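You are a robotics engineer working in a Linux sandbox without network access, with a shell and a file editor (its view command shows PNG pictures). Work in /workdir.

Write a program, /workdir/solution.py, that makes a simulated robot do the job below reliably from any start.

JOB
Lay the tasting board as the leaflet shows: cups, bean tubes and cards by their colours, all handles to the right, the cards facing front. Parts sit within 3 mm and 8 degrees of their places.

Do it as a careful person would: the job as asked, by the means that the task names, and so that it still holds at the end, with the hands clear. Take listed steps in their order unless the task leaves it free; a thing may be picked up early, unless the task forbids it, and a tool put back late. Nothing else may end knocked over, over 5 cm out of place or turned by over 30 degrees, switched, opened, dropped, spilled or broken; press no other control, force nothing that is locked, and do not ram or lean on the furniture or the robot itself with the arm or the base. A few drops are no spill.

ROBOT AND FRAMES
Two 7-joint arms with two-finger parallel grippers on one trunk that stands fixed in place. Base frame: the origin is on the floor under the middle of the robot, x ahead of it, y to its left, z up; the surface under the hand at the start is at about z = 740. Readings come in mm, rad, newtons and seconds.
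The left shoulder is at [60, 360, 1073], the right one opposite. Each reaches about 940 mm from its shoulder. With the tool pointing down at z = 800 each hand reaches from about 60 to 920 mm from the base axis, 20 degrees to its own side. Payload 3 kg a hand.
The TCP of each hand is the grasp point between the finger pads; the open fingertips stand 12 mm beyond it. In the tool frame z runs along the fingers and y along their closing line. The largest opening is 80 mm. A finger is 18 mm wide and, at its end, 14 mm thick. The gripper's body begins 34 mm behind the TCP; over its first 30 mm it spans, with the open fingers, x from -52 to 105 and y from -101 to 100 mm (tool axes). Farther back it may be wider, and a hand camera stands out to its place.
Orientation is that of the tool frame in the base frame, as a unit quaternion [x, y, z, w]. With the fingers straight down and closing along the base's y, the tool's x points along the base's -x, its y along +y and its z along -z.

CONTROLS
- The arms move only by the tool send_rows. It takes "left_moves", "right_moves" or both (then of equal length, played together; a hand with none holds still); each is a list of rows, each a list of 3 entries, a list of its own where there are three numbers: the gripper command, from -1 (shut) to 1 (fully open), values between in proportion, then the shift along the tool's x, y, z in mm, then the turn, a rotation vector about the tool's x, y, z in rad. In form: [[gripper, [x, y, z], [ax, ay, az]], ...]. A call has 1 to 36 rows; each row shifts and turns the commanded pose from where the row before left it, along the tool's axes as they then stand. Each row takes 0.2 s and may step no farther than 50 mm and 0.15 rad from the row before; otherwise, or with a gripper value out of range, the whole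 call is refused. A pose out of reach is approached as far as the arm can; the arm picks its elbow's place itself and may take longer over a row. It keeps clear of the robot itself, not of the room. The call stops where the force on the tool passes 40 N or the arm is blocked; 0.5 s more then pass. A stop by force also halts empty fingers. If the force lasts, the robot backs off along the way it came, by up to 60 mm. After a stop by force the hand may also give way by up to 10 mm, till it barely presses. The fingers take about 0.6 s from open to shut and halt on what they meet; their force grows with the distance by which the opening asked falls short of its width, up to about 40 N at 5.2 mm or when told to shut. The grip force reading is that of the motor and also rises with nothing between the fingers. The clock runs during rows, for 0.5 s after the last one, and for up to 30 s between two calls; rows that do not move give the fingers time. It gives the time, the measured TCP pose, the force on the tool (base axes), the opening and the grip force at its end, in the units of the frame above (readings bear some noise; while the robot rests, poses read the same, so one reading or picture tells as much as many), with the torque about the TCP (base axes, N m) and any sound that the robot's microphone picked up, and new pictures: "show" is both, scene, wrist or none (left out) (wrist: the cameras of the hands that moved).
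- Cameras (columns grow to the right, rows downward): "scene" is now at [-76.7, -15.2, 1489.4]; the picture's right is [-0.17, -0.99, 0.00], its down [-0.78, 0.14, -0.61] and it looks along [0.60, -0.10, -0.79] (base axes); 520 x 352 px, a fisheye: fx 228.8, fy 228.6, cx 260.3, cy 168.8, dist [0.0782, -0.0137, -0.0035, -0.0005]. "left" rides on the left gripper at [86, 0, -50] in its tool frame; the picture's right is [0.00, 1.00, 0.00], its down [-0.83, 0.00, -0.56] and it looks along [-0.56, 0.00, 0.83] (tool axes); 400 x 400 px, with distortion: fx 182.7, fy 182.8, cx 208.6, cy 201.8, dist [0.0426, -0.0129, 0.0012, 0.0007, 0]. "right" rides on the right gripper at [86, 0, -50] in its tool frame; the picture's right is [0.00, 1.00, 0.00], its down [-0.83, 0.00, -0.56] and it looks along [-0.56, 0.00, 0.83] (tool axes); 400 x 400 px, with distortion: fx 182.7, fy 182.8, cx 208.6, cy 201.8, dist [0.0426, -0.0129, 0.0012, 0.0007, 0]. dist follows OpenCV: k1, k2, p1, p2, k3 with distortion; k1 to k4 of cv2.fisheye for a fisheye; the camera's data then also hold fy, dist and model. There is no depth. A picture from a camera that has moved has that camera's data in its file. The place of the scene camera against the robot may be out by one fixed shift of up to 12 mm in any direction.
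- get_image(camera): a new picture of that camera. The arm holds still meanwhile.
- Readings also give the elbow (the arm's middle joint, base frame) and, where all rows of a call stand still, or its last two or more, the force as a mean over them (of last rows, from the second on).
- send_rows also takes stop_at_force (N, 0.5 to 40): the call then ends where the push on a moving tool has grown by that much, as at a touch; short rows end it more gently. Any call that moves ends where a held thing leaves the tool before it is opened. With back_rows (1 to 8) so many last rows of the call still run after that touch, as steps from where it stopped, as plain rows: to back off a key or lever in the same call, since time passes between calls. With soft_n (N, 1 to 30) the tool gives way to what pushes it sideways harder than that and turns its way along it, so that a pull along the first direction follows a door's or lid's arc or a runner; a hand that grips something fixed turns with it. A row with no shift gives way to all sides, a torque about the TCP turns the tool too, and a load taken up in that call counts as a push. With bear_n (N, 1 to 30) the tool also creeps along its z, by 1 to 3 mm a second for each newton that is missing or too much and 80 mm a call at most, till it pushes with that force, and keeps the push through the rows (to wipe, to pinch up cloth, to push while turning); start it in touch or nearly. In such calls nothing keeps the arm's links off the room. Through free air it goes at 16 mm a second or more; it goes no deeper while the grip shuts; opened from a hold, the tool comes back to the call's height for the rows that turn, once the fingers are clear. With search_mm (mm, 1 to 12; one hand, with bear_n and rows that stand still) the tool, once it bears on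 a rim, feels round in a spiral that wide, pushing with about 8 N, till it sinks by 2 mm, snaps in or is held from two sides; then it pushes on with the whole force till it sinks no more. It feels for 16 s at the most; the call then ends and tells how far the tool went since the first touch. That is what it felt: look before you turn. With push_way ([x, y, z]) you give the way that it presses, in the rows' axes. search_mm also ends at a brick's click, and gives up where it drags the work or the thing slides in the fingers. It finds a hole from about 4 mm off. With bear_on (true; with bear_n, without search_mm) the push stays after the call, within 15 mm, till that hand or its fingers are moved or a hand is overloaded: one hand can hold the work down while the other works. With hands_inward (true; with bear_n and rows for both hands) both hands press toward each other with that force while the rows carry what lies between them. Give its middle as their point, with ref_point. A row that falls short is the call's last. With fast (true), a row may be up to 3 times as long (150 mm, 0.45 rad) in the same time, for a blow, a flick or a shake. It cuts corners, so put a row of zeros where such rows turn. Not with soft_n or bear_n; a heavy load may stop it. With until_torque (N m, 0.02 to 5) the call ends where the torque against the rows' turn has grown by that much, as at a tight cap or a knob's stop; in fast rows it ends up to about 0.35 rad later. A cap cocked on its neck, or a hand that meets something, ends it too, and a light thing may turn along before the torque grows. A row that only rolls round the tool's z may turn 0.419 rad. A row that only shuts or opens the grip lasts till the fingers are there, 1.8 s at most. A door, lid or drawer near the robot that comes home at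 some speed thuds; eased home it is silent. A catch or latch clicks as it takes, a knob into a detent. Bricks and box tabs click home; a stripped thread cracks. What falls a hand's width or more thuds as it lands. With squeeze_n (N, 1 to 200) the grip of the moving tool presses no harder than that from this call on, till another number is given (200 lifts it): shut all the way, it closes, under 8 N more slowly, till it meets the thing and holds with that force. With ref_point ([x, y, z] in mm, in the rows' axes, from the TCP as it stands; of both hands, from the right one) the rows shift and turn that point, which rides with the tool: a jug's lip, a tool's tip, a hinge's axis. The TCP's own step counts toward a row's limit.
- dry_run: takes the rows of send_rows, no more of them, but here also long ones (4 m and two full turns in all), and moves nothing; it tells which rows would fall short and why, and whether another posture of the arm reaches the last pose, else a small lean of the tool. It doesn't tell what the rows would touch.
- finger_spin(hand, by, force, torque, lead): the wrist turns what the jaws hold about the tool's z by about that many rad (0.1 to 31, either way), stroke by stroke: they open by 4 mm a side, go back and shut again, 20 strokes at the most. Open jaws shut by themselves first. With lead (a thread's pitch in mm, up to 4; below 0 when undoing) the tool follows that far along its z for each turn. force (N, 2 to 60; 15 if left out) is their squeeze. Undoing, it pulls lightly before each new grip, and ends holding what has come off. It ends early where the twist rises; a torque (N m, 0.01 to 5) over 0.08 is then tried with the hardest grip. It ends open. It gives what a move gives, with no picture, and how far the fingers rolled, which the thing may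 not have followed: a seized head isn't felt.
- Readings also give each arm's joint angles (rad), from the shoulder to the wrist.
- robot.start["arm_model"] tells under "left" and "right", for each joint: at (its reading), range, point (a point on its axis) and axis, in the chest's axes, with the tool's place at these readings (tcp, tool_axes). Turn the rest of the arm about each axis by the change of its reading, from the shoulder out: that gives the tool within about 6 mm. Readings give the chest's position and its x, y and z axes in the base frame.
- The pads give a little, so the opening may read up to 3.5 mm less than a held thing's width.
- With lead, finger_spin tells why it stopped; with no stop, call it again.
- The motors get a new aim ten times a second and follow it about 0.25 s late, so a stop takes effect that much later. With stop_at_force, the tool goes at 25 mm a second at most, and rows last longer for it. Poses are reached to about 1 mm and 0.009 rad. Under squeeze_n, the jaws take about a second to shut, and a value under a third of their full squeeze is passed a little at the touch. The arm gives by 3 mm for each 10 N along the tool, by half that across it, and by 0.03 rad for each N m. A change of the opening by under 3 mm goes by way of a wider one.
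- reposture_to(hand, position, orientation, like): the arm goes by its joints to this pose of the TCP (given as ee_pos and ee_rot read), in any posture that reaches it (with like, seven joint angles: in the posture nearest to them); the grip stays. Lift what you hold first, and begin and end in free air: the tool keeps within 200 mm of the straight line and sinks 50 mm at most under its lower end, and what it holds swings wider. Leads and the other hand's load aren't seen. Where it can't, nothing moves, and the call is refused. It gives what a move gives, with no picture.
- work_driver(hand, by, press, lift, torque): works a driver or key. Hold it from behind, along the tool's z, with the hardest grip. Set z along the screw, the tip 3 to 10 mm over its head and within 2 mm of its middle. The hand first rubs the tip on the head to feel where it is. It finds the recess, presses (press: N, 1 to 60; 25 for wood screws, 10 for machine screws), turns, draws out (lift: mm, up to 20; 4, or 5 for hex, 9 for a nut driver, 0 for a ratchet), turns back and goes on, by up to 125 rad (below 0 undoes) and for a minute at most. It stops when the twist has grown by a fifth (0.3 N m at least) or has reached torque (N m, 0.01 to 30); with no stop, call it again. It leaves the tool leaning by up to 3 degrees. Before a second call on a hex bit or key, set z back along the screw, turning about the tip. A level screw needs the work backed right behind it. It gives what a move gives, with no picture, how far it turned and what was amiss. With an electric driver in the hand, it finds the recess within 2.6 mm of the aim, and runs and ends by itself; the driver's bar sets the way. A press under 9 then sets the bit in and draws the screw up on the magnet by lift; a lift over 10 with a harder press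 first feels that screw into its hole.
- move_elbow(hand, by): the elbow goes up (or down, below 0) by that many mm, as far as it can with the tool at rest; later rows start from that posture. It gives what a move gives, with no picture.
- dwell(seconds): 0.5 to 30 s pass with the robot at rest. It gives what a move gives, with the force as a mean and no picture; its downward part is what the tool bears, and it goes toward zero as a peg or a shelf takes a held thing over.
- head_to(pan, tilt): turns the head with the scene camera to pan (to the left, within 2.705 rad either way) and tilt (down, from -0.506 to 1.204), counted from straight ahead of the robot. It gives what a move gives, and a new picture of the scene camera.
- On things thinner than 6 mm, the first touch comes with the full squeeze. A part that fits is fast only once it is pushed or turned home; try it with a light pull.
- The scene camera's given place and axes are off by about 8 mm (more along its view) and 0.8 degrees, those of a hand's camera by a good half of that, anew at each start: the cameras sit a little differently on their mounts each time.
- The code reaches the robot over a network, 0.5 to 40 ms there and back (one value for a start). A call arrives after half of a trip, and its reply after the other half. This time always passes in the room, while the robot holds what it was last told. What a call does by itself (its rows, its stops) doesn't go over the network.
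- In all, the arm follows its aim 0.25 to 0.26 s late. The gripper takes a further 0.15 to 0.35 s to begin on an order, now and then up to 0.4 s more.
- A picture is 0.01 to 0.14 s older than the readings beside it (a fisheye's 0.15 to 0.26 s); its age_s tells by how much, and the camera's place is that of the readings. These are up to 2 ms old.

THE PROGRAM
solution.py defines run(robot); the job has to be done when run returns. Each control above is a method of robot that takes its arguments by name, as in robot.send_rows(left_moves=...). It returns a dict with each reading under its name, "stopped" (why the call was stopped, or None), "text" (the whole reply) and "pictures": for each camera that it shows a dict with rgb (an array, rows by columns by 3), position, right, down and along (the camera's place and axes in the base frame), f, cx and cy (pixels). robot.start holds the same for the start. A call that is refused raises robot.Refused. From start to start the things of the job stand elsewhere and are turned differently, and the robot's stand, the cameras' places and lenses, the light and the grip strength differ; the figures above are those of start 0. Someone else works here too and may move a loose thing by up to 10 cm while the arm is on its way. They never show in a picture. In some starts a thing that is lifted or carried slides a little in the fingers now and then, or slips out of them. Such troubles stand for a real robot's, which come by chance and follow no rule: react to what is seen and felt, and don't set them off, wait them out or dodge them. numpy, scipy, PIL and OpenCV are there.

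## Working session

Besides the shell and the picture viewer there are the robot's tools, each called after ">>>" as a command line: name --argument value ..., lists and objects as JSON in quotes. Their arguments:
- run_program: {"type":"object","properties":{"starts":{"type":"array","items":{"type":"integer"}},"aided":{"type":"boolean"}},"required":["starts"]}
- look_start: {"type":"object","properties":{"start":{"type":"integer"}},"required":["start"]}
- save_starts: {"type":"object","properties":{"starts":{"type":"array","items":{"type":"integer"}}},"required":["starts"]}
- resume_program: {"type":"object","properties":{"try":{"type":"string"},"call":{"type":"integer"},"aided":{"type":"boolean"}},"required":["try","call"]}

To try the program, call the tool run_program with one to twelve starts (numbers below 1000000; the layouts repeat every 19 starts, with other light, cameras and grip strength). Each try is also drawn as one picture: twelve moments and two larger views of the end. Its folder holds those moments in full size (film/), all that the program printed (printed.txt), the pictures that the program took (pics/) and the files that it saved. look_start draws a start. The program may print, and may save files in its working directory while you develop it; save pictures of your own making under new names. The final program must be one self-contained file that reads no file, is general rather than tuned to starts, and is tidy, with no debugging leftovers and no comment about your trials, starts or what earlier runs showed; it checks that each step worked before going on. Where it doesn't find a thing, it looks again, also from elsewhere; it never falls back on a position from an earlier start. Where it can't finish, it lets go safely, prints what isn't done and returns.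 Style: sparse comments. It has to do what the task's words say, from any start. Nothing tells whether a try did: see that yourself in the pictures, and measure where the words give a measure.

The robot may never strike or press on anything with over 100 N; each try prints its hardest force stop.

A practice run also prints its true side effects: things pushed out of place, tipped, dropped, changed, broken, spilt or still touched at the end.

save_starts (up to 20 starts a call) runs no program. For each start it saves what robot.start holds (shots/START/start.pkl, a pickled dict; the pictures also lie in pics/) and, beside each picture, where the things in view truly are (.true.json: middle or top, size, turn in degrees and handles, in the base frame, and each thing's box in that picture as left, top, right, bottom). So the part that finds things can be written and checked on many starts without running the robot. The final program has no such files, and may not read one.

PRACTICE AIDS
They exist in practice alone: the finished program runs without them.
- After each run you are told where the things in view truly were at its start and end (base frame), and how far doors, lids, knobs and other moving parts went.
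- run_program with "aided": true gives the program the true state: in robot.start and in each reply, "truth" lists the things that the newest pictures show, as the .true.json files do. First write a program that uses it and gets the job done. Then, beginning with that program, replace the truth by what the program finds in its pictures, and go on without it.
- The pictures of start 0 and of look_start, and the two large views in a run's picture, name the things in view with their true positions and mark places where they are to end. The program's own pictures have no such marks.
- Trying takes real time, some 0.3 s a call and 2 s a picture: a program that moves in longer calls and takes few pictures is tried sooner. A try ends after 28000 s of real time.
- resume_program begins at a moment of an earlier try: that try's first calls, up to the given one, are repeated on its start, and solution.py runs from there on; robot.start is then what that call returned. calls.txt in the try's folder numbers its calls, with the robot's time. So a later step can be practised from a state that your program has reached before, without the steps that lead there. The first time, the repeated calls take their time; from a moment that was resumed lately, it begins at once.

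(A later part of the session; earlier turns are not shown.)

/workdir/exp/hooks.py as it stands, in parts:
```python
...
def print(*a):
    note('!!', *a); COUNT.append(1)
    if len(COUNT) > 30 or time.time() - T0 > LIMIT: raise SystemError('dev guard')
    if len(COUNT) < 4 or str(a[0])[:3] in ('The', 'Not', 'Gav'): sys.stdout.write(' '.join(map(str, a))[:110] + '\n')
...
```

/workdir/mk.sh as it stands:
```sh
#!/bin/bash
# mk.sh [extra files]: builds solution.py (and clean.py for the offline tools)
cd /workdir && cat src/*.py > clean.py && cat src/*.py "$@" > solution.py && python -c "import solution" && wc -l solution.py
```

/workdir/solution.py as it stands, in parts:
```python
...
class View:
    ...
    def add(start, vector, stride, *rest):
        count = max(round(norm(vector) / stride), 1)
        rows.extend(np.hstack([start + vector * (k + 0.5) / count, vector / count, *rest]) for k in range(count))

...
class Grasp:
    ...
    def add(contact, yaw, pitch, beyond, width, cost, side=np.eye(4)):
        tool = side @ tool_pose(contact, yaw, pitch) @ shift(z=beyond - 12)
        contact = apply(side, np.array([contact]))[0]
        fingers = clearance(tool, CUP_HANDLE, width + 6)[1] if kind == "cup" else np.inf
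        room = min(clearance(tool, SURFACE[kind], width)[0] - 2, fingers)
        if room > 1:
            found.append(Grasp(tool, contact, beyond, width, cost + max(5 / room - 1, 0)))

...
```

```bash
cd /workdir && cat src/b_things.py src/d_view.py
```

```text
# ---------------------------------------------------------------- the board and its parts

TABLE_ABOUT = 740.0
BOARD_HALF = np.array([200.0, 105.0])
BOARD_THICK = 24.0
MAT_THICK = 8.0
REST_THICK = 16.0
COLUMNS = {"red": -136.0, "green": -28.0, "blue": 80.0}
ORDER = ("card", "tube", "glass", "dish", "cup", "spoon")
COLOURED = ("card", "tube", "cup")
SPINS_FREELY = ("tube", "glass", "dish")

# A part's frame lies at its foot with z up; x runs along a card or towards a handle, and a card faces -y.
SEATS = {"card": (0, 82, -14), "tube": (28, 30, -18), "glass": (-22, 30, -10),
         "dish": (84, -38, -10), "cup": (-6, -38, -10), "spoon": (0, -87, -2.5)}
HEIGHT = {"card": 62, "tube": 86, "glass": 72, "dish": 42, "cup": 52, "spoon": 5.5}
PROFILE = {"tube": ((0, 86), (11, 11)), "glass": ((0, 72), (19.5, 23.2)),
           "dish": ((0, 42), (21.5, 25)), "cup": ((0, 15, 32, 52), (17, 22, 25.5, 27.5))}
CUP_HANDLE = grid([30, 35, 40, 45], [-3.5, 3.5], spaced(24, 48, 6))
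BOWL = np.concatenate([ring(r, 0, round(50 * r)) for r in spaced(0.1, 0.8, 0.1)]) * [13.5, 9, 0] - [33, 0, 0]
RIM_RINGS = np.array([ring(r, 5.5, 24) for r in (0.6, 0.92, 1.22)]) * [13.5, 9, 1] - [33, 0, 0]
NECK = np.array([grid(spaced(-15, 1, 2), [y], [3]) for y in (-6, 0, 6)])
TURNED_OVER = shift(z=6) @ turn(x=180)      # a spoon, about its length


def radius(kind, z):
    return np.interp(z, *PROFILE[kind])


def surface(kind):
    if kind == "card":
        return grid(spaced(-30, 30, 6), [-1, 1], spaced(0, 62, 7))
    if kind == "spoon":
        return np.r_[grid(spaced(-20, 46, 6), [-3, 3], [1, 4]), ring(1, 6, 12) * [13, 8.5, 1] - [33, 0, 0], [[-33, 0, 0]]]
    top = HEIGHT[kind]
    rings = [ring(radius(kind, z), z, int(radius(kind, z) * 0.9)) for z in spaced(0, top, 10)]
    rings += [ring(radius(kind, top) / 2, z, 6) for z in (0, top)]
    return np.concatenate(rings + [CUP_HANDLE] * (kind == "cup"))


SURFACE = {kind: surface(kind) for kind in ORDER}
HOLDERS = {"card": grid(spaced(-31, 31, 6), [-8, 0, 8], [10]), "tube": np.r_[ring(15, 18, 16), ring(15, 9, 16)],
           "spoon": grid([-36, -28, 32, 40], [-12, 0, 12], [0])}


def middle(kind):
    return shift(z=HEIGHT[kind] / 2)


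def lowest(kind, pose):
    return apply(pose, SURFACE[kind])[:, 2].min()


def resting(kind, attitude):
    """The part's pose in that attitude, on a level surface and with its middle over the origin."""
    T = attitude @ inv(middle(kind))
    return shift(z=-lowest(kind, T)) @ T


def fallen(kind):
    if kind == "card":
        return [resting(kind, turn(x=side)) for side in (-90, 90)]
    if kind == "spoon":
        return [TURNED_OVER]
    taper = np.degrees(np.arctan2(radius(kind, HEIGHT[kind]) - radius(kind, 0), HEIGHT[kind]))
    return [resting(kind, turn(y=90 - taper) @ turn(z=spin)) for spin in ((-62, 62) if kind == "cup" else (0,))]


FALLEN = {kind: fallen(kind) for kind in ORDER}
LEANING_CARD = [resting("card", turn(x=26) @ turn(z=spin) @ T) for spin in range(0, 360, 90) for T in FALLEN["card"]]
ON_OTHER_EDGES = [resting("card", turn(y=angle)) for angle in (-90, 90, 180)]


def stands(kind, pose):
    """A card may stand on any of its edges."""
    return abs(pose[2, 1]) < 0.5 if kind == "card" else lean(pose) < 30


def is_face_down(kind, pose):
    return kind == "spoon" and pose[2, 2] < 0


def levelled(kind, pose):
    """The pose turned about the part's middle into the nearest attitude in which it can rest."""
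    up = pose[2, :3]
    ups = np.array([T[2, :3] for T in [np.eye(4)] + FALLEN[kind] + ON_OTHER_EDGES * (kind == "card")])
    if kind in SPINS_FREELY:
        ups = np.c_[np.outer(norm(ups[:, :2]), unit(up[:2])), ups[:, 2]]
    wanted = ups[(ups @ up).argmax()]
    angle = np.degrees(np.arccos(min(wanted @ up, 1)))
    return pose @ middle(kind) @ turn(*unit(np.cross(wanted, up)) * angle) @ inv(middle(kind))


@dataclass(eq=False)
class Part:
    kind: str
    colour: str = None
    pose: np.ndarray = None         # None while it is not known where the part is
    last_seen: np.ndarray = None    # the room that a lost part filled, which the hands keep out of
    trust: float = 1.0              # grows each time that several views confirm a pose that a single one put in doubt

    def __str__(self):
        return f"{self.colour} {self.kind}" if self.colour else self.kind

    @property
    def paint(self):
        return "pale" if self.kind == "spoon" else self.colour

    def points(self):
        return apply(self.pose, SURFACE[self.kind])

    def centre(self):
        return (self.pose @ middle(self.kind))[:3, 3]


def deviation(kind, pose, wanted):
    """Distance and angle between two poses of a part; a card is taken at its slot, in which it may lean."""
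    point = shift(z=7) if kind == "card" else middle(kind)
    error = inv(wanted @ point) @ pose @ point
    return norm(error[:3, 3]), lean(error) if kind in SPINS_FREELY else norm(rotvec(error))


# ---------------------------------------------------------------- pictures

def blur(image, sigma):
    return cv2.GaussianBlur(image, (0, 0), sigma)


def disc(radius):
    return cv2.getStructuringElement(cv2.MORPH_ELLIPSE, (2 * round(radius) + 1,) * 2)


def sample(image, uv, method=cv2.INTER_LINEAR):
    count = uv.size // 2
    flat = np.zeros((count // 1024 + 1, 1024, 2), np.float32)
    flat.reshape(-1, 2)[:count] = uv.reshape(-1, 2)
    values = cv2.remap(image, flat, None, method, borderMode=cv2.BORDER_REPLICATE)
    return values.reshape(-1, *image.shape[2:])[:count].reshape(uv.shape[:-1] + image.shape[2:])


def packed(layer):
    """One byte a value, for the layers that are kept."""
    return np.clip(layer * 64 + 128.5, 0, 255).astype(np.uint8)


def unpacked(values):
    return values / np.float32(64) - 2


def chroma(rgb):
    """Redness and blueness, whatever the brightness."""
    ln = np.log(rgb + 4)
    return ln[..., ::2] - ln[..., 1:2]


class View:
    """A hand camera's picture; it follows the arm's current estimate of the camera's mount."""

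    def __init__(self, picture, arm):
        self.arm, self.tool, self.width = arm, arm.pose(), arm.width()
        self.pixels = picture["rgb"]
        self.given = shift(*picture["position"])
        self.given[:3, :3] = np.stack([picture["right"], picture["down"], picture["along"]], 1)
        self.optics = [float(v) for v in (picture["f"], picture["fy"], picture["cx"] - 0.5, picture["cy"] - 0.5,
                                          *picture["dist"][:4])]
        self.mask_fingers()

    @property
    def rgb(self):
        return self.pixels.astype(np.float32)

    @property
    def camera(self):
        return self.given @ self.arm.mount

    def lens(self, x, y, z):
        fx, fy, cx, cy, k1, k2, p1, p2 = self.optics
        z = np.maximum(z, 0.01)
        x, y = x / z, y / z
        r2 = np.minimum(x * x + y * y, 3)
        gain = 1 + r2 * (k1 + k2 * r2) + 2 * p1 * np.clip(y, -2, 2) + 2 * p2 * np.clip(x, -2, 2)
        return np.stack([(x * gain + p2 * r2) * fx + cx, (y * gain + p1 * r2) * fy + cy], -1)

    def project(self, points):
        camera = self.camera
        return self.lens(*np.moveaxis((points - camera[:3, 3]) @ camera[:3, :3], -1, 0))

    def mask_fingers(self):
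        inner = self.width / 2
        solids = [grid([-20, 20], [-100, 100], [-34])]
        for side in (-1, 1):
            solids.append(grid([-9.5, 9.5], [side * (inner - 1), side * (inner + 15)], [-7, 12]))
            solids.append(np.r_[grid([-10, 10], [side * (inner + 6), side * (inner + 16)], [-4]),
                                grid([-11, 11], [side * (inner + 8), side * (inner + 27)], [-20, -36])])
        hand = np.zeros(self.pixels.shape[:2], np.uint8)
        for solid in solids:
            cv2.fillConvexPoly(hand, cv2.convexHull(self.project(apply(self.tool, solid)).round().astype(np.int32)), 1)
        hand = cv2.dilate(hand, disc(12 if self.arm.white is None else 2))
        self.free = np.pad(1 - hand[3:-3, 3:-3], 3)

    def sees(self, uv):
        return sample(self.free, uv, cv2.INTER_NEAREST) > 0

    @cached_property
    def ridges(self):
        """Edges as doubled-angle vectors of even strength, sharp and in two degrees of blur."""
        ln = np.log(self.rgb + 12)
        layers = np.dstack([blur(ln.mean(2), 0.8), blur(ln[..., ::2] - ln[..., 1:2], 1.1)])
        gx, gy = cv2.Scharr(layers, -1, 1, 0), cv2.Scharr(layers, -1, 0, 1)
        field = np.dstack([(gx * gx - gy * gy).sum(2), 2 * (gx * gy).sum(2)])
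        energy = norm(field)
        field *= (self.free / (blur(cv2.dilate(energy, np.ones((5, 5))), 1) + 9 * np.percentile(energy, 25)))[..., None]
        field -= blur(field, 4)
        return packed(field * 1.4), packed(blur(field, 1.0) * 2.0), packed(blur(field, 1.8) * 3.2)

    @cached_property
    def paints(self):
        a, b = np.moveaxis(chroma(blur(self.rgb, 0.6)) - self.arm.white, -1, 0).astype(np.float32)
        excess = {"red": np.minimum(a - 0.15, a + 1.5 * b - 0.08), "green": np.minimum(-a - 0.04, -b - 0.3 * a - 0.02),
                  "blue": np.minimum(b, 0.5 * b - a) - 0.09, "brown": 2 * np.minimum(-b - 0.6 * a - 0.08, a - 0.1),
                  "pale": 2.5 * (0.2 - np.maximum(np.abs(a), np.abs(b)))}
        return {colour: packed(np.clip(value / 0.2, 0, 1)) for colour, value in excess.items()}

    def paint(self, colour):
        return unpacked(self.paints[colour])

    def near_paint(self, colour):
        return np.minimum(8 * blur(self.paint(colour), 8), 1)

    def glints(self):
        light = np.log(blur(self.rgb.min(2), 1.1) + 12)
        xx, yy, xy = (cv2.Sobel(light, -1, *order) for order in ((2, 0), (0, 2), (1, 1)))
        return blur(cv2.dilate(np.maximum(-(xx + yy) / 2 - np.hypot((xx - yy) / 2, xy), 0), disc(3)), 1.5)

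    def warmth(self):
        return (chroma(self.rgb) - self.arm.white).astype(np.float32) @ np.float32([1, -1])

    def brightest(self):
        light = blur(self.rgb.mean(2), 1.5)
        return (light > 0.72 * np.percentile(light, 85)).astype(np.float32)


def overlay(views, layer, points):
    """The mean of a layer over the views that see each point, and how many do."""
    total = count = 0
    for view in views:
        uv = view.project(points)
        seen = view.sees(uv)
        total, count = total + (sample(layer(view), uv) * seen if seen.any() else 0.0 * seen), count + seen
    return total / np.maximum(count, 1), count


def agreement(views, points):
    """How alike the views show the bright spots among these points."""
    lights = [sample(view.rgb, uv).mean(1) ** 2 for view in views for uv in [view.project(points)] if view.sees(uv).all()]
    return norm(sum((unit(light - light.mean()) for light in lights), np.zeros(len(points)))) / max(len(lights), 1)


# ---------------------------------------------------------------- the board's pose and the cameras' mounts

CELL = 4.0
FLOOR_PLAN = grid(np.arange(0, 1200, CELL), np.arange(-1000, 1000, CELL), [0]).reshape(300, 500, 3)


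def cells(points):
    """Indices into a map of the floor plan."""
    return tuple(np.clip((points[..., k] - FLOOR_PLAN[0, 0, k]) / CELL + 0.5, 0, FLOOR_PLAN.shape[k] - 1).astype(int)
                 for k in (0, 1))


def board_edges():
    """Rows of point, outward normal and the colour contrast that falls across the edge."""
    contrast = {"red": (1, -0.5, -0.5), "green": (-1, 1, 0), "blue": (-1, 0, 1)}
    rows = []
    for s in (-1, 1):
        for colour, x in COLUMNS.items():
            rows += [(x + t, -68 + 4 * s, 0.3, 0, s, 0, *contrast[colour]) for t in spaced(-42, 42, 8)]
            rows += [(x + 46 * s, -68 + t, 0.3, s, 0, 0, *contrast[colour]) for t in (-1.2, 0, 1.2)]
            rows += [(x + t, 82 + 8.3 * s, 0.3, 0, s, 0, 0.2, 0.6, -0.8) for t in spaced(-26, 26, 9)]
            rows += [(x + 31.3 * s, 82 + t, 0.3, s, 0, 0, 0.2, 0.6, -0.8) for t in (-5.5, 5.5)]
        rows += [(t, 105 * s, 0, 0, s, 0, -0.33, -0.33, -0.33) for t in spaced(-190, 190, 10)]
        rows += [(200 * s, t, 0, s, 0, 0, -0.33, -0.33, -0.33) for t in spaced(-95, 95, 10)]
    return np.array(rows, float)


BOARD_EDGES = board_edges()


def guess_board(views, height):
    """The reddest rectangle of the board's size, but for a half turn, and how much it stands out."""
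    redness, count = overlay(views, lambda v: np.clip(chroma(v.rgb)[..., 0] - np.median(chroma(v.rgb)[..., 0]), -0.3, 0.3),
                             FLOOR_PLAN + (0, 0, height))
    window = grid(*[np.arange(-64, 65) * CELL] * 2, [0]).reshape(129, 129, 3)
    best = 0, None
    for yaw in range(0, 180, 3):
        outside = (np.abs(apply(turn(z=-yaw), window)[..., :2]) - BOARD_HALF).max(-1)
        inner, rim = (outside < 0) & (outside > -50), (outside >= 0) & (outside < 28)
        response = cv2.filter2D(redness, -1, inner / inner.sum() - rim / rim.sum())
        if response.max() > best[0]:
            best = response.max(), shift(*FLOOR_PLAN.reshape(-1, 3)[response.argmax(), :2], height) @ turn(z=yaw)
    return best[::-1]


def match_board(view, board, reach):
    points, normals = apply(board, BOARD_EDGES[:, :3]), BOARD_EDGES[:, 3:6] @ board[:3, :3].T
    uv = view.project(points)
    along = unit(view.project(points + np.cross([0, 0, 0.5], normals)) - uv)
    across = along[:, ::-1] * [1, -1]
    across *= np.sign(((view.project(points + normals / 2) - uv) * across).sum(1, keepdims=True))
    s = np.arange(-reach - 2, reach + 2.01, 0.25)
    line = uv[:, None] + across[:, None] * s[:, None]
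    profile = sum(sample(view.rgb, line + along[:, None] * k, cv2.INTER_CUBIC) for k in (-0.7, 0, 0.7)) / 3
    fall = -4 * ndimage.gaussian_filter1d((profile * BOARD_EDGES[:, None, 6:]).sum(-1), 3, axis=1, order=1)
    best = fall[:, 8:-8].argmax(1) + 8
    left, peak, right = (fall[np.arange(len(best)), best + k] for k in (-1, 0, 1))
    offset = s[best] + 0.125 * np.clip((left - right) / (left - 2 * peak + right - 1e-9), -1, 1)
    is_outline = BOARD_EDGES[:, 2] == 0
    usable = view.sees(uv) & (~is_outline | (((view.camera[:3, 3] - points) * normals).sum(1) < -5))
    found = usable & (peak > 3) & (peak >= np.maximum(left, right))
    return found, (uv + across * offset[:, None])[found], across[found], usable.sum()


def fit_board(views, board, arms=(), reaches=(10, 7, 5, 3, 2)):
    """Refines the board's pose, and the mounts of the given arms; also returns the share of edges that fit."""
    for reach in reaches:
        matches = [match_board(view, board, reach) for view in views]
        mounts = [arm.mount for arm in arms]

        def place(x):
            for arm, mount, change in zip(arms, mounts, x[4:].reshape(-1, 6)):
                arm.mount = mount @ shift(*change[:3]) @ turn(*change[3:])
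            return board @ shift(x[0], x[1], x[3] if arms else 0) @ turn(z=x[2])

        def residuals(x):
            points = apply(place(x), BOARD_EDGES[:, :3])
            errors = [((view.project(points[found]) - at) * across).sum(1)
                      for view, (found, at, across, _) in zip(views, matches)]
            return np.concatenate(errors + [0.02 * x])

        fit = least_squares(residuals, np.zeros(4 + 6 * len(arms)), loss="cauchy", f_scale=max(reach / 5, 0.5), max_nfev=25)
        board = place(fit.x)
    return board, (np.abs(fit.fun[:-len(fit.x)]) < 0.8).sum() / max(sum(m[3] for m in matches), 30)


def colour_cast(views, board):
    wood = apply(board, grid(spaced(-180, 180, 6), [-8, -4, 0, 60], [0]))
    colours = [sample(view.rgb, uv)[view.sees(uv)] for view in views for uv in [view.project(wood)]]
    return np.median(chroma(np.concatenate(colours)), 0) - (0.30, -0.16)
```

```bash
cd /workdir && cat src/e_find.py
```

```text
# ---------------------------------------------------------------- edge models of the parts

# An edge shows against the background only, also on a near face, from any side, or where the cup does not hide it.
# A patch tests the paint of a face.
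OUTLINE, CREASE, CLEAR, HANDLE, PATCH = range(5)


def mesh_edges(rings, modes, painted, step):
    """Rows of middle, vector, left and right face normal, mode, left and right paint for a stack of rings."""
    rings = np.asarray(rings, float)
    around, up = np.roll(rings, -1, 1) - rings, np.diff(rings, axis=0)
    normals = unit(np.cross(around[:-1] + around[1:], up))
    rows = []

    def add(start, vector, stride, *rest):
        count = max(round(norm(vector) / stride), 1)
        rows.extend(np.hstack([start + vector * (k + 0.5) / count, vector / count, *rest]) for k in range(count))

    for i, j in np.ndindex(normals.shape[:2]):
        if normals[i, j - 1] @ normals[i, j] < 0.9999:
            add(rings[i, j], up[i, j], 1.5 * step, normals[i, j - 1], normals[i, j], OUTLINE, painted[i], painted[i])
        if i:
            add(rings[i, j], around[i, j], step, normals[i, j], normals[i - 1, j], modes[i], painted[i], painted[i - 1])
    return np.array(rows)


def lathe(profile, step, squash=1.0, x=0.0):
    """The profile lists radius, height, the ring's mode and whether the band above it is painted."""
    profile = [(1, profile[0][1], OUTLINE, 0)] + profile + [(1, profile[-1][1], OUTLINE, 0)]
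    count = int(np.clip(2 * np.pi * max(p[0] for p in profile) / step, 8, 36))
    rings = [ring(r / np.cos(np.pi / count) ** 0.7, z, count) * [1, squash, 1] + [x, 0, 0] for r, z, _, _ in profile]
    return mesh_edges(rings, [p[2] for p in profile], [p[3] for p in profile], step)


def rod(path, mode, paint, step):
    """The path lists x, z, half the width and half the thickness."""
    path = np.array(path, float)
    ways = unit(np.gradient(path[:, :2], axis=0))
    c, s, _ = ring(1, 0, 6 if step > 8 else 10).T
    rings = [np.c_[x + dz * t * c, w * s, z - dx * t * c] for (x, z, w, t), (dx, dz) in zip(path, ways)]
    edges = mesh_edges(rings, [OUTLINE] * len(path), [paint] * len(path), step)
    edges[:, 12] = mode
    return edges


def patches(points, vector, normal, painted):
    return np.array([[*p, *vector, *normal, *normal, PATCH, painted, 0] for p in points])


def frame(half, low, high, y):
    return [(-half, y, low), (-half, y, high), (half, y, high), (half, y, low)]


def edge_model(kind, step):
    if kind == "card":
        rings = [frame(1, 30, 32, -1), frame(26, 23.4, 56.5, -1), frame(29.8, 0, 62, -1),
                 frame(29.8, 0, 62, 1), frame(1, 30, 32, 1)]
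        label = grid([-18, 0, 18], [0], [30, 40, 52])
        pieces = [mesh_edges(rings, [OUTLINE, CREASE, OUTLINE, OUTLINE], [0, 1, 1, 1], step),
                  patches(label, (0, 0, 12), (0, -1, -0.35), 0), patches(label, (0, 0, 12), (0, 1, -0.35), 1)]
    elif kind == "tube":
        pieces = [lathe([(11.4, 0, OUTLINE, 0), (10.85, 46, CREASE, 1), (10.85, 74.85, CREASE, 0),
                         (9.4, 85.85, CREASE, 0)], step)]
    elif kind == "glass":
        pieces = [lathe([(19.6, 0, CLEAR, 0), (23.7, 72.3, CLEAR, 0), (21.3, 72.3, CLEAR, 0)], step)]
    elif kind == "dish":
        pieces = [lathe([(21.5, 0, OUTLINE, 0), (23, 20, OUTLINE, 0), (25.4, 41.4, OUTLINE, 0), (23.8, 43.4, OUTLINE, 0),
                         (21, 41.2, CREASE, 0)], step)]
    elif kind == "cup":
        a = np.radians(spaced(-115, 115, 6 * step))
        handle = np.c_[32 + 8.8 * np.cos(a), 36 + 9.6 * np.sin(a), np.full((len(a), 2), (3.15, 3.6))]
        pieces = [lathe([(17.2, 0, OUTLINE, 1), (18.7, 7, OUTLINE, 1), (22.7, 20, OUTLINE, 1), (25.2, 34, OUTLINE, 1),
                         (28.2, 51.5, OUTLINE, 1), (26.7, 53, OUTLINE, 1), (24.5, 52.2, CREASE, 0)], step),
                  rod(handle, HANDLE, 1, step)]
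    elif kind == "spoon":
        handle = [(-19.7, 3.5, 2.3, 1), (37.3, 2.7, 4.3, 1), (45.9, 2.7, 2.85, 1), (46.9, 2.7, 0.3, 0.3)]
        pieces = [lathe([(6.5, 1.6, OUTLINE, 0), (13.5, 6.05, CREASE, 0)], step, 0.675, -32.9),
                  rod(handle, OUTLINE, 0, step),
                  patches(grid([-33, 0, 15, 28, 40], [0], [3]), (0, 6, 0), (0, 0, 1), 1)]
    else:
        # A spoon's back looks narrower, for its sides mirror the ground.
        handle = [(-19.7, 1.1, 1.7, 1), (37.3, 1.7, 4, 1), (45.6, 1.7, 2.85, 1), (46.6, 1.7, 0.3, 0.3)]
        pieces = [lathe([(5.5, -0.4, OUTLINE, 0), (11.2, 4.8, OUTLINE, 0)], step, 0.53, -34),
                  rod(handle, OUTLINE, 0, step),
                  patches(grid([-33, 0, 15, 28, 40], [0], [1]), (0, 6, 0), (0, 0, -1), 1)]
    return np.concatenate(pieces).astype(np.float32)


FINE = {kind: edge_model(kind, 4) for kind in ORDER + ("spoon's back",)}
COARSE = {kind: edge_model(kind, 7 if "spoon" in kind else 12) for kind in FINE}
TYPICAL_SCORE = {"card": 0.6, "tube": 0.52, "glass": 0.38, "dish": 0.28, "cup": 0.64, "spoon": 0.25}
CLEAR_MATCH, FAIR_MATCH, FAINT_MATCH = 0.8, 0.58, 0.38    # as shares of the typical score

# The leaflet leans back from its lower edge; its outline and its dark picture of the laid board mark it.
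LEAFLET_LEAN = turn(x=-30)
LEAFLET_EDGES = np.concatenate([
    mesh_edges(apply(LEAFLET_LEAN @ shift(x), np.array([frame(1, low + 20, low + 22, 0), frame(half, low, high, 0),
                                                       frame(half + 1, low - 1, high + 1, 0)])),
               [OUTLINE, CREASE], [0, 0], 12)
    for x, half, low, high in ((0, 210, 0, 297), (134.5, 60.5, 13, 76), (0, 67.5, 93, 181))]).astype(np.float32)
LEAFLET_SURFACE = apply(LEAFLET_LEAN, grid(spaced(-212, 212, 12), [0], spaced(0, 300, 12)))


# ---------------------------------------------------------------- finding parts in pictures

def edges_of(kind, pose, models=FINE):
    return models["spoon's back" if is_face_down(kind, pose) else kind]


def behind_cup(points, eyes):
    rays = points + unit(eyes[:, None] - points) * np.array([6, 14, 22, 32])[:, None, None, None]
    return ((rays[..., 2] < HEIGHT["cup"]) & (np.hypot(rays[..., 0], rays[..., 1]) < radius("cup", rays[..., 2]))).any(0)


def evidence(view, edges, colour, poses, level):
    """For each pose, the support that the view gives to its edges, and their length in pixels."""
    M = (inv(view.camera) @ poses).astype(np.float32)
    eye = -np.einsum("nij,ni->nj", M[:, :3, :3], M[:, :3, 3])
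    left, right = (eye @ n.T > (n * edges[:, :3]).sum(1) for n in (edges[:, 6:9], edges[:, 9:12]))
    mode = edges[:, 12]
    shown = (left ^ right) | (left & ((mode == CREASE) | (mode == PATCH))) | (mode == CLEAR)
    shown[:, mode == HANDLE] &= ~behind_cup(edges[mode == HANDLE, :3], eye)
    i, j = np.nonzero(shown)
    M, rows = M[i, :3], edges[j]
    points = np.einsum("nij,nj->in", M[:, :, :3], rows[:, :3]) + M[:, :, 3].T
    uv = view.lens(*points)
    along = 8 * (view.lens(*(points + np.einsum("nij,nj->in", M[:, :, :3], rows[:, 3:6]) / 8)) - uv)
    length = np.hypot(*along.T) + 1e-6
    c, s = along.T / length
    doubled = c * c - s * s, 2 * c * s
    ridge = unpacked(sample(view.ridges[level], uv))
    support, penalty = -ridge[:, 0] * doubled[0] - ridge[:, 1] * doubled[1], 0
    length *= view.sees(uv)
    is_patch = rows[:, 12] == PATCH
    if colour:
        aside = np.c_[s, -c] * (1.2 + 0.5 * level)
        one, other = (unpacked(sample(view.paints[colour], at)) for at in (uv + aside, uv - aside))
        if colour in COLUMNS:
            support = 0.6 * (support + (rows[:, 13] * left[i, j] - rows[:, 14] * right[i, j]) * (one - other))
        penalty = np.bincount(i, 0.5 * is_patch * length * np.abs((one + other) / 2 - rows[:, 13]), len(poses))

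    def balanced(weights):
        """A sum in which the prevailing direction counts less, so that straight lines alone match badly."""
        total, u, v = (np.bincount(i, weights * ~is_patch * k, len(poses)) for k in (1, *doubled))
        return total - 0.75 * np.hypot(u, v)

    return balanced(support * length) - penalty, balanced(length)


def score(edges, colour, poses, views, level=0):
    def mean_support(some):
        batches = np.array_split(poses, len(poses) * len(some) // 60000 + 1)
        support, length = sum(np.hstack([evidence(view, some, colour, batch, level) for batch in batches])
                              for view in views)
        return support / (length + 40)

    if colour != "pale":
        return mean_support(edges)
    # A spoon's bowl and handle both have to be there.
    halves = mean_support(edges[edges[:, 0] < -19]), mean_support(edges[edges[:, 0] >= -19])
    return 0.75 * np.minimum(*halves) + 0.25 * np.maximum(*halves)


def refine(edges, colour, pose, views, pivot, spread, levels=(2, 2, 1, 1, 1, 0, 0, 0, 0), **options):
    """The best pose nearby, and its score; the spread gives the shifts and turns to try along the pivot's axes."""
    def nudged(x):
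        return pivot @ shift(*x.T[:3]) @ turn(*x.T[3:]) @ inv(pivot) @ pose

    pose = nudged(maximise(lambda x, level: score(edges, colour, nudged(x), views, level), spread, levels, **options))
    return pose, score(edges, colour, pose[None], views)[0]


def fit(part, pose, views, spread, pivot=None, hidden=-9.0, **options):
    """Refines a pose of the part, by default about its middle and along level axes; also returns the match."""
    if pivot is None:
        pivot = shift(*(pose @ middle(part.kind))[:3, 3]) @ turn(z=np.degrees(np.arctan2(-pose[0, 1], pose[1, 1])))
    edges = edges_of(part.kind, pose)
    edges = edges[apply(pose, edges[:, :3])[:, 2] > lowest(part.kind, pose) + hidden]
    pose, value = refine(edges, part.paint, pose, views, pivot, spread, **options)
    return pose, value / TYPICAL_SCORE[part.kind]


def is_edge_on(part, pose, view):
    return part.kind == "card" and abs(unit(view.camera[:3, 3] - (pose @ middle("card"))[:3, 3]) @ pose[:3, 1]) < 0.2


def fit_load(part, held, view, downs):
    """The pose in the tool frame of a held part, which may have slid along one of the ways and swung between the pads."""
    if is_edge_on(part, view.tool @ held, view):
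        return held
    pads = view.tool @ shift(z=3)
    pose, match = fit(part, view.tool @ held, [view], (0.7, 0.5, 0.5, 0, 1, 0), pads, levels=(1, 1, 0, 0), prior=0.02)
    slides = np.unique(np.outer(spaced(0, 3 if part.kind == "spoon" else 30, 1.5), downs).reshape(-1, 3).round(), axis=0)
    swung = shift(*slides.T)[:, None] @ turn(y=spaced(-24, 24, 2))
    knocked = turn(y=spaced(-45, 45, 3))[:, None, None] @ shift(spaced(-8, 8, 2))[:, None] @ shift(*slides.T)
    for moves, needed in ((swung, FAINT_MATCH), (knocked, CLEAR_MATCH))[:1 + (match < FAINT_MATCH)]:
        tries = pads @ moves.reshape(-1, 4, 4) @ shift(z=-3) @ held
        best = tries[score(edges_of(part.kind, pose), part.paint, tries, [view], 2).argmax()]
        slid, better = fit(part, best, [view], (0.8, 0.5, 1, 0, 1.5, 0), pads, levels=(2, 1, 1, 0, 0), prior=0.015)
        if better > max(match + 0.15, needed):
            return inv(view.tool) @ slid
    return inv(view.tool) @ pose if match > CLEAR_MATCH else held


def best_views(views, centre, count, size=35):
    """The nearest views that show most of a ball round the centre."""
    ball = centre + size * np.r_[ring(1, 0, 8), np.eye(3)[2:], np.zeros((1, 3))]
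    shares = [view.sees(view.project(ball)).mean() for view in views]
    merits = [share ** 2 / norm(view.camera[:3, 3] - centre) for view, share in zip(views, shares)]
    return [views[i] for i in np.argsort(merits)[::-1][:count] if shares[i] >= 0.5 and merits[i] > 1 / 1100]


def sweep(edges, colour, attitudes, spots, views, keep):
    """The most promising poses, well apart, among all attitudes at all spots."""
    found, values = [], []
    tiles = np.unique(spots[:, :2] // 64, axis=0, return_inverse=True)[1].ravel()
    for tile in range(tiles.max(initial=-1) + 1):
        here = spots[tiles == tile]
        near = best_views(views, here.mean(0) + (0, 0, 20), 5, 50)
        if len(near) < 2:
            continue
        poses = (shift(*here.T)[:, None] @ attitudes).reshape(-1, 4, 4)
        for some, share in ((near[:2], 12), (near, 8)):
            value = score(edges, colour, poses, some, 2)
            order = np.argsort(-value)[:len(poses) // share + 12]
            poses, value = poses[order], value[order]
        found += list(poses)
        values += list(value)
    kept = []
    for T in (found[i] for i in np.argsort(values)[::-1]):
        if len(kept) == keep:
            break
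        if all(gap(T, other) > 14 or (T[:3, :3] * other[:3, :3]).sum() < 2.5 for other in kept):
            kept.append(T)
    return kept


def find_leaflet(views, behind):
    """The leaflet's pose, looked for round the given one, and its score."""
    tries = behind @ shift(*grid(spaced(-200, 200, 5), spaced(-70, 130, 4)).T)
    tries = (tries[:, None] @ turn(z=spaced(-15, 15, 3))).reshape(-1, 4, 4)
    near = best_views(views, behind[:3, 3] + (30, 0, 50), 6, 120)
    value = score(LEAFLET_EDGES[::4], None, tries, near[:3], 2)
    return best_of(refine(LEAFLET_EDGES, None, T, near, T, (4, 4, 2, 0, 0, 1.5)) for T in tries[np.argsort(-value)[:6]])
```

```bash
cd /workdir && cat src/f_scene.py
```

```text
# ---------------------------------------------------------------- what is known of the table

def attitudes(kind, has_fallen):
    if kind == "spoon":
        return turn(z=np.arange(0, 360, 3)) @ (FALLEN[kind][0] if has_fallen else np.eye(4)) @ shift(32.5)
    step = 12 if has_fallen else {"card": 15, "cup": 60}.get(kind, 360)
    poses = FALLEN[kind] + LEANING_CARD * (kind == "card") if has_fallen else [np.eye(4)]
    return np.concatenate([turn(z=np.arange(0, 360, step)) @ T for T in poses])


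def spin_spread(kind, pose, degrees):
    return 0 if kind in SPINS_FREELY and lean(pose) < 5 else degrees


def look_alikes(kind, pose):
    """Poses that are easily mistaken for this one."""
    if kind == "spoon":
        aside, yaw = grid(spaced(-3, 3, 1), spaced(-15, 15, 1)).T
        return pose @ shift(-32, aside) @ turn(z=yaw) @ shift(32)
    if kind == "card":
        about, roll = grid((0, 180), range(0, 360, 90)).T
        return pose @ middle(kind) @ turn(z=about) @ turn(y=roll) @ inv(middle(kind))
    pivot = shift(*(pose @ (shift(z=60) if kind == "tube" else middle(kind)))[:3, 3])
    turns = turn(z=np.array([0, 180]))
    if kind == "tube" and lean(pose) > 30:
        rise, pitch = grid(spaced(-4, 8, 2), spaced(-24, 24, 2)).T
        pitched = turn(*np.outer(np.cross(pose[:3, 2], (0, 0, 1)), pitch))
        turns = (turns[:, None] @ shift(z=rise) @ pitched).reshape(-1, 4, 4)
    if kind == "glass" and lean(pose) > 30:
        x, y, yaw = grid(spaced(-8, 8, 1.6), spaced(-8, 8, 1.6), spaced(-9, 9, 3)).T
        turns = (turns[:, None] @ shift(x, y) @ turn(z=yaw)).reshape(-1, 4, 4)
    return pivot @ turns @ inv(pivot) @ pose


def label_on_top(views, colour, pose):
    """1 where a card's front shows its label above a painted band, -1 where it is the other way round, 0 for its back."""
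    facing = [view for view in views if unit(view.camera[:3, 3] - pose[:3, 3]) @ pose[:3, 1] < -0.25]
    points = apply(pose, grid((-20, -14, 14, 20), [-1], (19, 44)))
    return overlay(facing, lambda view: view.paint(colour), points)[0] @ np.tile((0.25, -0.25), 4) if facing else 0.0


def hollowness(views, pose):
    """Above zero where a spoon's hollow side is up: its rim is bright, and its gleam seems to float above the bowl."""
    above, below = (max(agreement(views, apply(pose, BOWL + (0, 0, z))) for z in levels)
                    for levels in ((6, 8, 10), (2, 0, -2)))
    rings = apply(pose, RIM_RINGS[:, None] + grid(spaced(-2, 2, 1), spaced(-1, 1, 1), [0])[:, None])
    inner, rim, outer = np.mean([np.log(sample(view.rgb, view.project(rings)).mean(-1) + 8) for view in views], 0)
    return above - below + np.median(rim - (inner + outer) / 2, 1).max() - 0.02


def telltale(kind, pose, views):
    """A factor on the match, for what a true part shows and its look-alikes lack."""
    if kind == "spoon":
        hollow = -hollowness(views, pose @ TURNED_OVER) if is_face_down(kind, pose) else hollowness(views, pose)
        # One spoon's bowl and the next one's handle look like a spoon, but for the neck.
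        left, neck, right = np.stack([np.log(sample(view.rgb, view.project(apply(pose, NECK))) + 8) for view in views], 1)
        contrast = np.median(np.minimum(norm(neck - left), norm(neck - right)).mean(0))
        return np.clip(0.9 + 5 * hollow, 0.3, 1.25) * min(contrast / 0.15, 1)
    if kind == "dish":
        facing = [view for view in views if unit(view.camera[:3, 3] - pose[:3, 3]) @ pose[:3, 2] > 0.5]
        sugar = apply(pose, ring(9, 36, 8))
        return 0.25 + overlay(facing, lambda view: view.paint("brown"), sugar)[0].mean() if facing else 0.6
    return 1.0


class Scene:
    def __init__(self):
        self.board = None
        self.parts = [Part(kind, colour) for kind in COLOURED for colour in COLUMNS]
        self.parts += [Part("dish")] + [Part(kind) for kind in ("glass", "spoon") for _ in COLUMNS]
        self.fixtures = np.zeros((0, 3))                    # points on the leaflet and the cloth
        self.holders = []                                   # points on the empty holders of the tray
        self.missed = []                                    # sightings that could not be taken hold of
        self.ends = np.array([-np.inf, np.inf])             # of the table, along y; a wall may stand there
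        self.inside = np.zeros(FLOOR_PLAN.shape[:2])        # distance from the table's edge
        self.bare = np.zeros(FLOOR_PLAN.shape[:2], bool)
        self.open = np.zeros(FLOOR_PLAN.shape[:2], bool)    # where a part can be

    @property
    def table(self):
        return TABLE_ABOUT if self.board is None else self.board[2, 3] - BOARD_THICK

    def over_board(self, points, margin=0.0):
        local = (points - self.board[:3, 3]) @ self.board[:3, :3]
        return (np.abs(local[..., :2]) < BOARD_HALF + margin).all(-1)

    def seat(self, kind, column):
        x, y, z = SEATS[kind]
        return self.board @ shift(COLUMNS[column] + x, y, z)

    def known(self, without=None):
        return [part for part in self.parts if part.pose is not None and part is not without]

    def obstacles(self, without=None):
        lost = [part.last_seen for part in self.parts if part.pose is None and part.last_seen is not None]
        return np.concatenate([self.fixtures] + self.holders + lost + [part.points() for part in self.known(without)])

    def vacate(self, kind, pose):
        rest = REST_THICK if kind == "spoon" else MAT_THICK
        is_on_tray = not self.over_board(pose[:3, 3]) and abs(pose[2, 3] - self.table - rest) < 3
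        if kind in HOLDERS and lean(pose) < 15 and is_on_tray:
            self.holders.append(apply(pose, HOLDERS[kind]))

    def is_phantom(self, kind, pose):
        return sum(other.kind == kind and gap(other.pose, pose) < 12 for other in self.missed) > 2

    def floats(self, part):
        return lowest(part.kind, part.pose) > self.supports(part.kind, part.pose).max() + 20

    def doubt(self, part):
        self.missed.append(Part(part.kind, pose=part.pose))

    def move_board(self, pose):
        for part in self.known():
            if self.over_board(part.centre()):
                part.pose = pose @ inv(self.board) @ part.pose
        self.board = pose

    def map_table(self, views, leaflet):
        plane = FLOOR_PLAN + (0, 0, self.table)
        bright, warmth = overlay(views, View.brightest, plane)[0] > 0.6, overlay(views, View.warmth, plane)[0]
        wide = ndimage.binary_opening(bright, disc(7)) | self.over_board(plane, 60)
        self.bare = ndimage.binary_opening(bright & (warmth > np.median(warmth[wide]) - 0.16), disc(2))
        top = np.zeros(self.bare.shape, np.uint8)
        cv2.fillConvexPoly(top, cv2.convexHull(cv2.findNonZero(wide.astype(np.uint8))), 1)
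        self.inside = CELL * ndimage.distance_transform_edt(top)
        self.ends = plane[cells(self.board[:3, 3])[0], top[cells(self.board[:3, 3])[0]] > 0, 1][[0, -1]]

        # The cloth is the room that looks green from every side, above a wide green patch.
        def green(view):
            return cv2.dilate(view.paint("green"), disc(2))

        cloth = ndimage.binary_opening(overlay(views, green, plane)[0] > 0.7, disc(12))
        room = (plane[::2, ::2][cloth[::2, ::2]][:, None] + np.outer(spaced(8, 112, 13), [0, 0, 1])).reshape(-1, 3)
        self.fixtures = np.r_[room[overlay(views, green, room)[0] > 0.85], apply(leaflet, LEAFLET_SURFACE)]
        x, y, _ = np.moveaxis(apply(inv(leaflet), plane), -1, 0)
        self.open = (self.inside > 10) & ~ndimage.binary_erosion(cloth, disc(4)) & ~((np.abs(x) < 205) & (y > 0))
        self.open &= ((plane[..., 1:2] - self.ends) * (1, -1)).min(-1) > 70

    def hidden(self, kind, pose):
        """How much of the part's foot may be out of sight in a holder or a seat."""
        if kind == "spoon" or not stands(kind, pose):
            return -9.0
        if self.over_board(pose[:3, 3]):
            return self.board[2, 3] - lowest(kind, pose) - 3
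        return 14.0 if kind in ("card", "tube") else -9.0

    def supports(self, kind, pose):
        """The heights of the surfaces on which the part may rest there."""
        off_seat = min(norm((pose - self.seat(kind, column))[:2, 3]) for column in COLUMNS)
        if off_seat < 6 if kind == "spoon" else off_seat < 4 and stands(kind, pose):
            return self.board[2, 3] + np.array([SEATS[kind][2]])
        if self.over_board((pose @ middle(kind))[:3, 3]):
            return self.board[2, 3] + np.array([0, SEATS[kind][2]])
        return self.table + np.array([0, MAT_THICK, REST_THICK][:2 + (kind == "spoon")])

    def rests(self, kind, pose):
        """The poses near this one in which the part rests on a surface, each with how far it had to be raised."""
        flat = levelled(kind, pose)
        rises = self.supports(kind, flat) - lowest(kind, flat)
        return [(shift(z=rise) @ flat, abs(rise)) for rise in rises if abs(rise) < max(10, np.abs(rises).min() + 1)]

    def measure(self, part, pose, views):
        """The pose near a rough one that several views agree on, and its match."""
        kind, hidden = part.kind, self.hidden(part.kind, pose)
        views = best_views(views, (pose @ middle(kind))[:3, 3], 6)
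        if len(views) < 3:
            return pose, 0.0
        spin = spin_spread(kind, levelled(kind, pose), 6)
        is_steady = kind == "spoon" or stands(kind, levelled(kind, pose))
        play = 3 * (kind == "card" and is_steady)
        pose, match = fit(part, pose, views, (3, 3, 2, play, 0, spin), hidden=hidden, levels=(2, 1, 1, 1, 0), count=100)
        if match < 0.6 * FAINT_MATCH:
            return pose, match
        variants = look_alikes(kind, pose)
        values = score(edges_of(kind, pose), part.paint, variants, views, 0 if kind in ("spoon", "glass") else 1)
        if kind == "card":
            values += [0.4 * label_on_top(views, part.colour, T) ** 3 + 0.02 * (T * pose)[:3, :3].sum() for T in variants]
        pose = variants[values.argmax()]
        if kind == "cup":
            variants = pose @ turn(z=np.arange(0, 360, 4))
            pose = variants[score(FINE[kind][FINE[kind][:, 12] == HANDLE], part.paint, variants, views, 1).argmax()]

        def rated(start, spread, pivot=None, **options):
            found, value = fit(part, start, views, spread, pivot, hidden, **options)
            return found, value * telltale(kind, found, views)

        sides = (pose, pose @ TURNED_OVER)[:1 + (kind == "spoon")]
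        rest, match = best_of(rated(T, (1.2 + rise / 3,) * 2 + (0, play, 0, spin / 2), levels=(2, 1, 1, 0, 0, 0), count=100)
                              for side in sides for T, rise in self.rests(kind, side))
        spread = (3, 3, 3, 0 if kind == "spoon" else 8, 8, 0 if kind in SPINS_FREELY else 4)
        is_vessel = is_steady and kind in ("glass", "dish", "cup")
        pivot = shift(z=HEIGHT[kind]) if is_vessel else middle(kind)
        propped, better = best_of(rated(side, spread, side @ pivot, levels=(2, 2, 1, 1, 1, 0, 0, 0)) for side in sides)
        if is_vessel and all(np.less(deviation(kind, propped, rest), (4.5, 8))):
            return rest, match
        margin = 0.25 if (is_steady or kind == "card") and is_face_down(kind, propped) == is_face_down(kind, rest) else 0.1
        if better > match + margin and lowest(kind, propped) > self.supports(kind, propped).min() - 2:
            return propped, better
        return rest, match

    def spots(self, part, views, region, turned):
        """Points on the ground where the pictures hint at such a part."""
        region = region & self.open
        for other in self.known():
            if other.kind in PROFILE:
                region = region & (norm(FLOOR_PLAN[..., :2] - other.centre()[:2]) > radius(other.kind, 30) + 4)
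        flat, on_board = FLOOR_PLAN + (0, 0, self.table), self.over_board(FLOOR_PLAN)
        covered = region & ~on_board & ndimage.binary_dilation(~self.bare, disc(3))
        rests = (MAT_THICK, REST_THICK) if part.kind == "spoon" else (MAT_THICK,)
        is_upright = lean(turned[0]) < 30
        spots = [flat[region & ~on_board], flat[region & on_board] + (0, 0, BOARD_THICK)]
        spots = np.concatenate(spots + [flat[covered] + (0, 0, rest) for rest in rests])
        if part.kind == "spoon":
            hint, count = overlay(views, View.glints, spots + (0, 0, 4))
            return (spots[np.argsort(-hint * (count > 1))[:320], None] + grid([-1, 1], [-1, 1], [0])).reshape(-1, 3)
        if part.colour or (part.kind == "dish" and is_upright):
            hint, count = overlay(views, lambda view: view.near_paint(part.colour or "brown"),
                                  spots + (turned[0] @ middle(part.kind))[:3, 3] * (0, 0, 1))
        else:
            hint, count = overlay(views, lambda view: np.ones_like(view.free), spots)
        seats = np.array([self.seat(kind, column)[:3, 3] for kind in ORDER[:5] for column in COLUMNS])
        return np.r_[spots[(hint > 0.5) & (count > 2)], seats[region[cells(seats)] & is_upright]]

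    def search(self, part, views, region, wanted):
        """Poses where such a part seems to be, with their matches, best first."""
        found = []
        for has_fallen in (False, True)[:1 + len(FALLEN[part.kind])]:
            turned = attitudes(part.kind, has_fallen)
            edges = edges_of(part.kind, turned[0], COARSE)
            edges = edges[edges[:, 2] > (14 if part.kind in ("card", "tube") and not has_fallen else -9)]
            rough = sweep(edges, part.paint, turned, self.spots(part, views, region, turned), views, 4 + 4 * wanted)
            rough += [seat for seat in (self.seat(part.kind, column) for column in COLUMNS)
                      if not has_fallen and region[cells(seat[:3, 3])] and part.last_seen is not None]
            results, found = found + [self.measure(part, pose, views) for pose in rough], []
            for pose, match in sorted(results, key=lambda result: -result[1]):
                rivals = self.known() + [Part(part.kind, pose=other) for other, _ in found]
                is_taken = any(collide(Part(part.kind, pose=pose), other) for other in rivals)
                if match > FAINT_MATCH and not is_taken and not self.is_phantom(part.kind, pose):
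                    found.append((pose, match))
            if sum(match > CLEAR_MATCH for _, match in found) >= wanted:
                break
        return found


def depth_inside(part, points):
    x, y, z = apply(inv(part.pose), points).T
    if part.kind in PROFILE:
        return np.minimum(radius(part.kind, z) - np.hypot(x, y), np.minimum(z, HEIGHT[part.kind] - z)).max()
    return 8 - cKDTree(part.points()).query(points)[0].min() if part.kind == "spoon" else 0.0


def collide(a, b):
    """Whether two parts would fill the same room."""
    if norm(a.centre() - b.centre()) > 100:
        return False
    return norm(a.centre() - b.centre()) < 15 or max(depth_inside(a, b.points()), depth_inside(b, a.points())) > 5
```

```bash
cd /workdir && ./mk.sh && cp -r src old/src_048 && awk 'length>124' solution.py; python - <<'E'
import ast,re,collections
s=open('solution.py').read(); t=ast.parse(s)
names=set()
for n in ast.walk(t):
    if isinstance(n,(ast.FunctionDef,ast.ClassDef)): names.add(n.name)
    if isinstance(n,ast.Name) and isinstance(n.ctx,ast.Store): names.add(n.id)
    if isinstance(n,ast.alias): names.add(n.asname or n.name)
    if isinstance(n,ast.arg): names.add(n.arg)
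c=collections.Counter(re.findall(r'\w+',s))
print([n for n in names if c[n]<2]); print(re.findall(r'open\(|pickle|truth|imwrite',s))
E
rm -rf runs/04[0-7]*/pics
```

```text
1952 solution.py
['__str__']
[]
```

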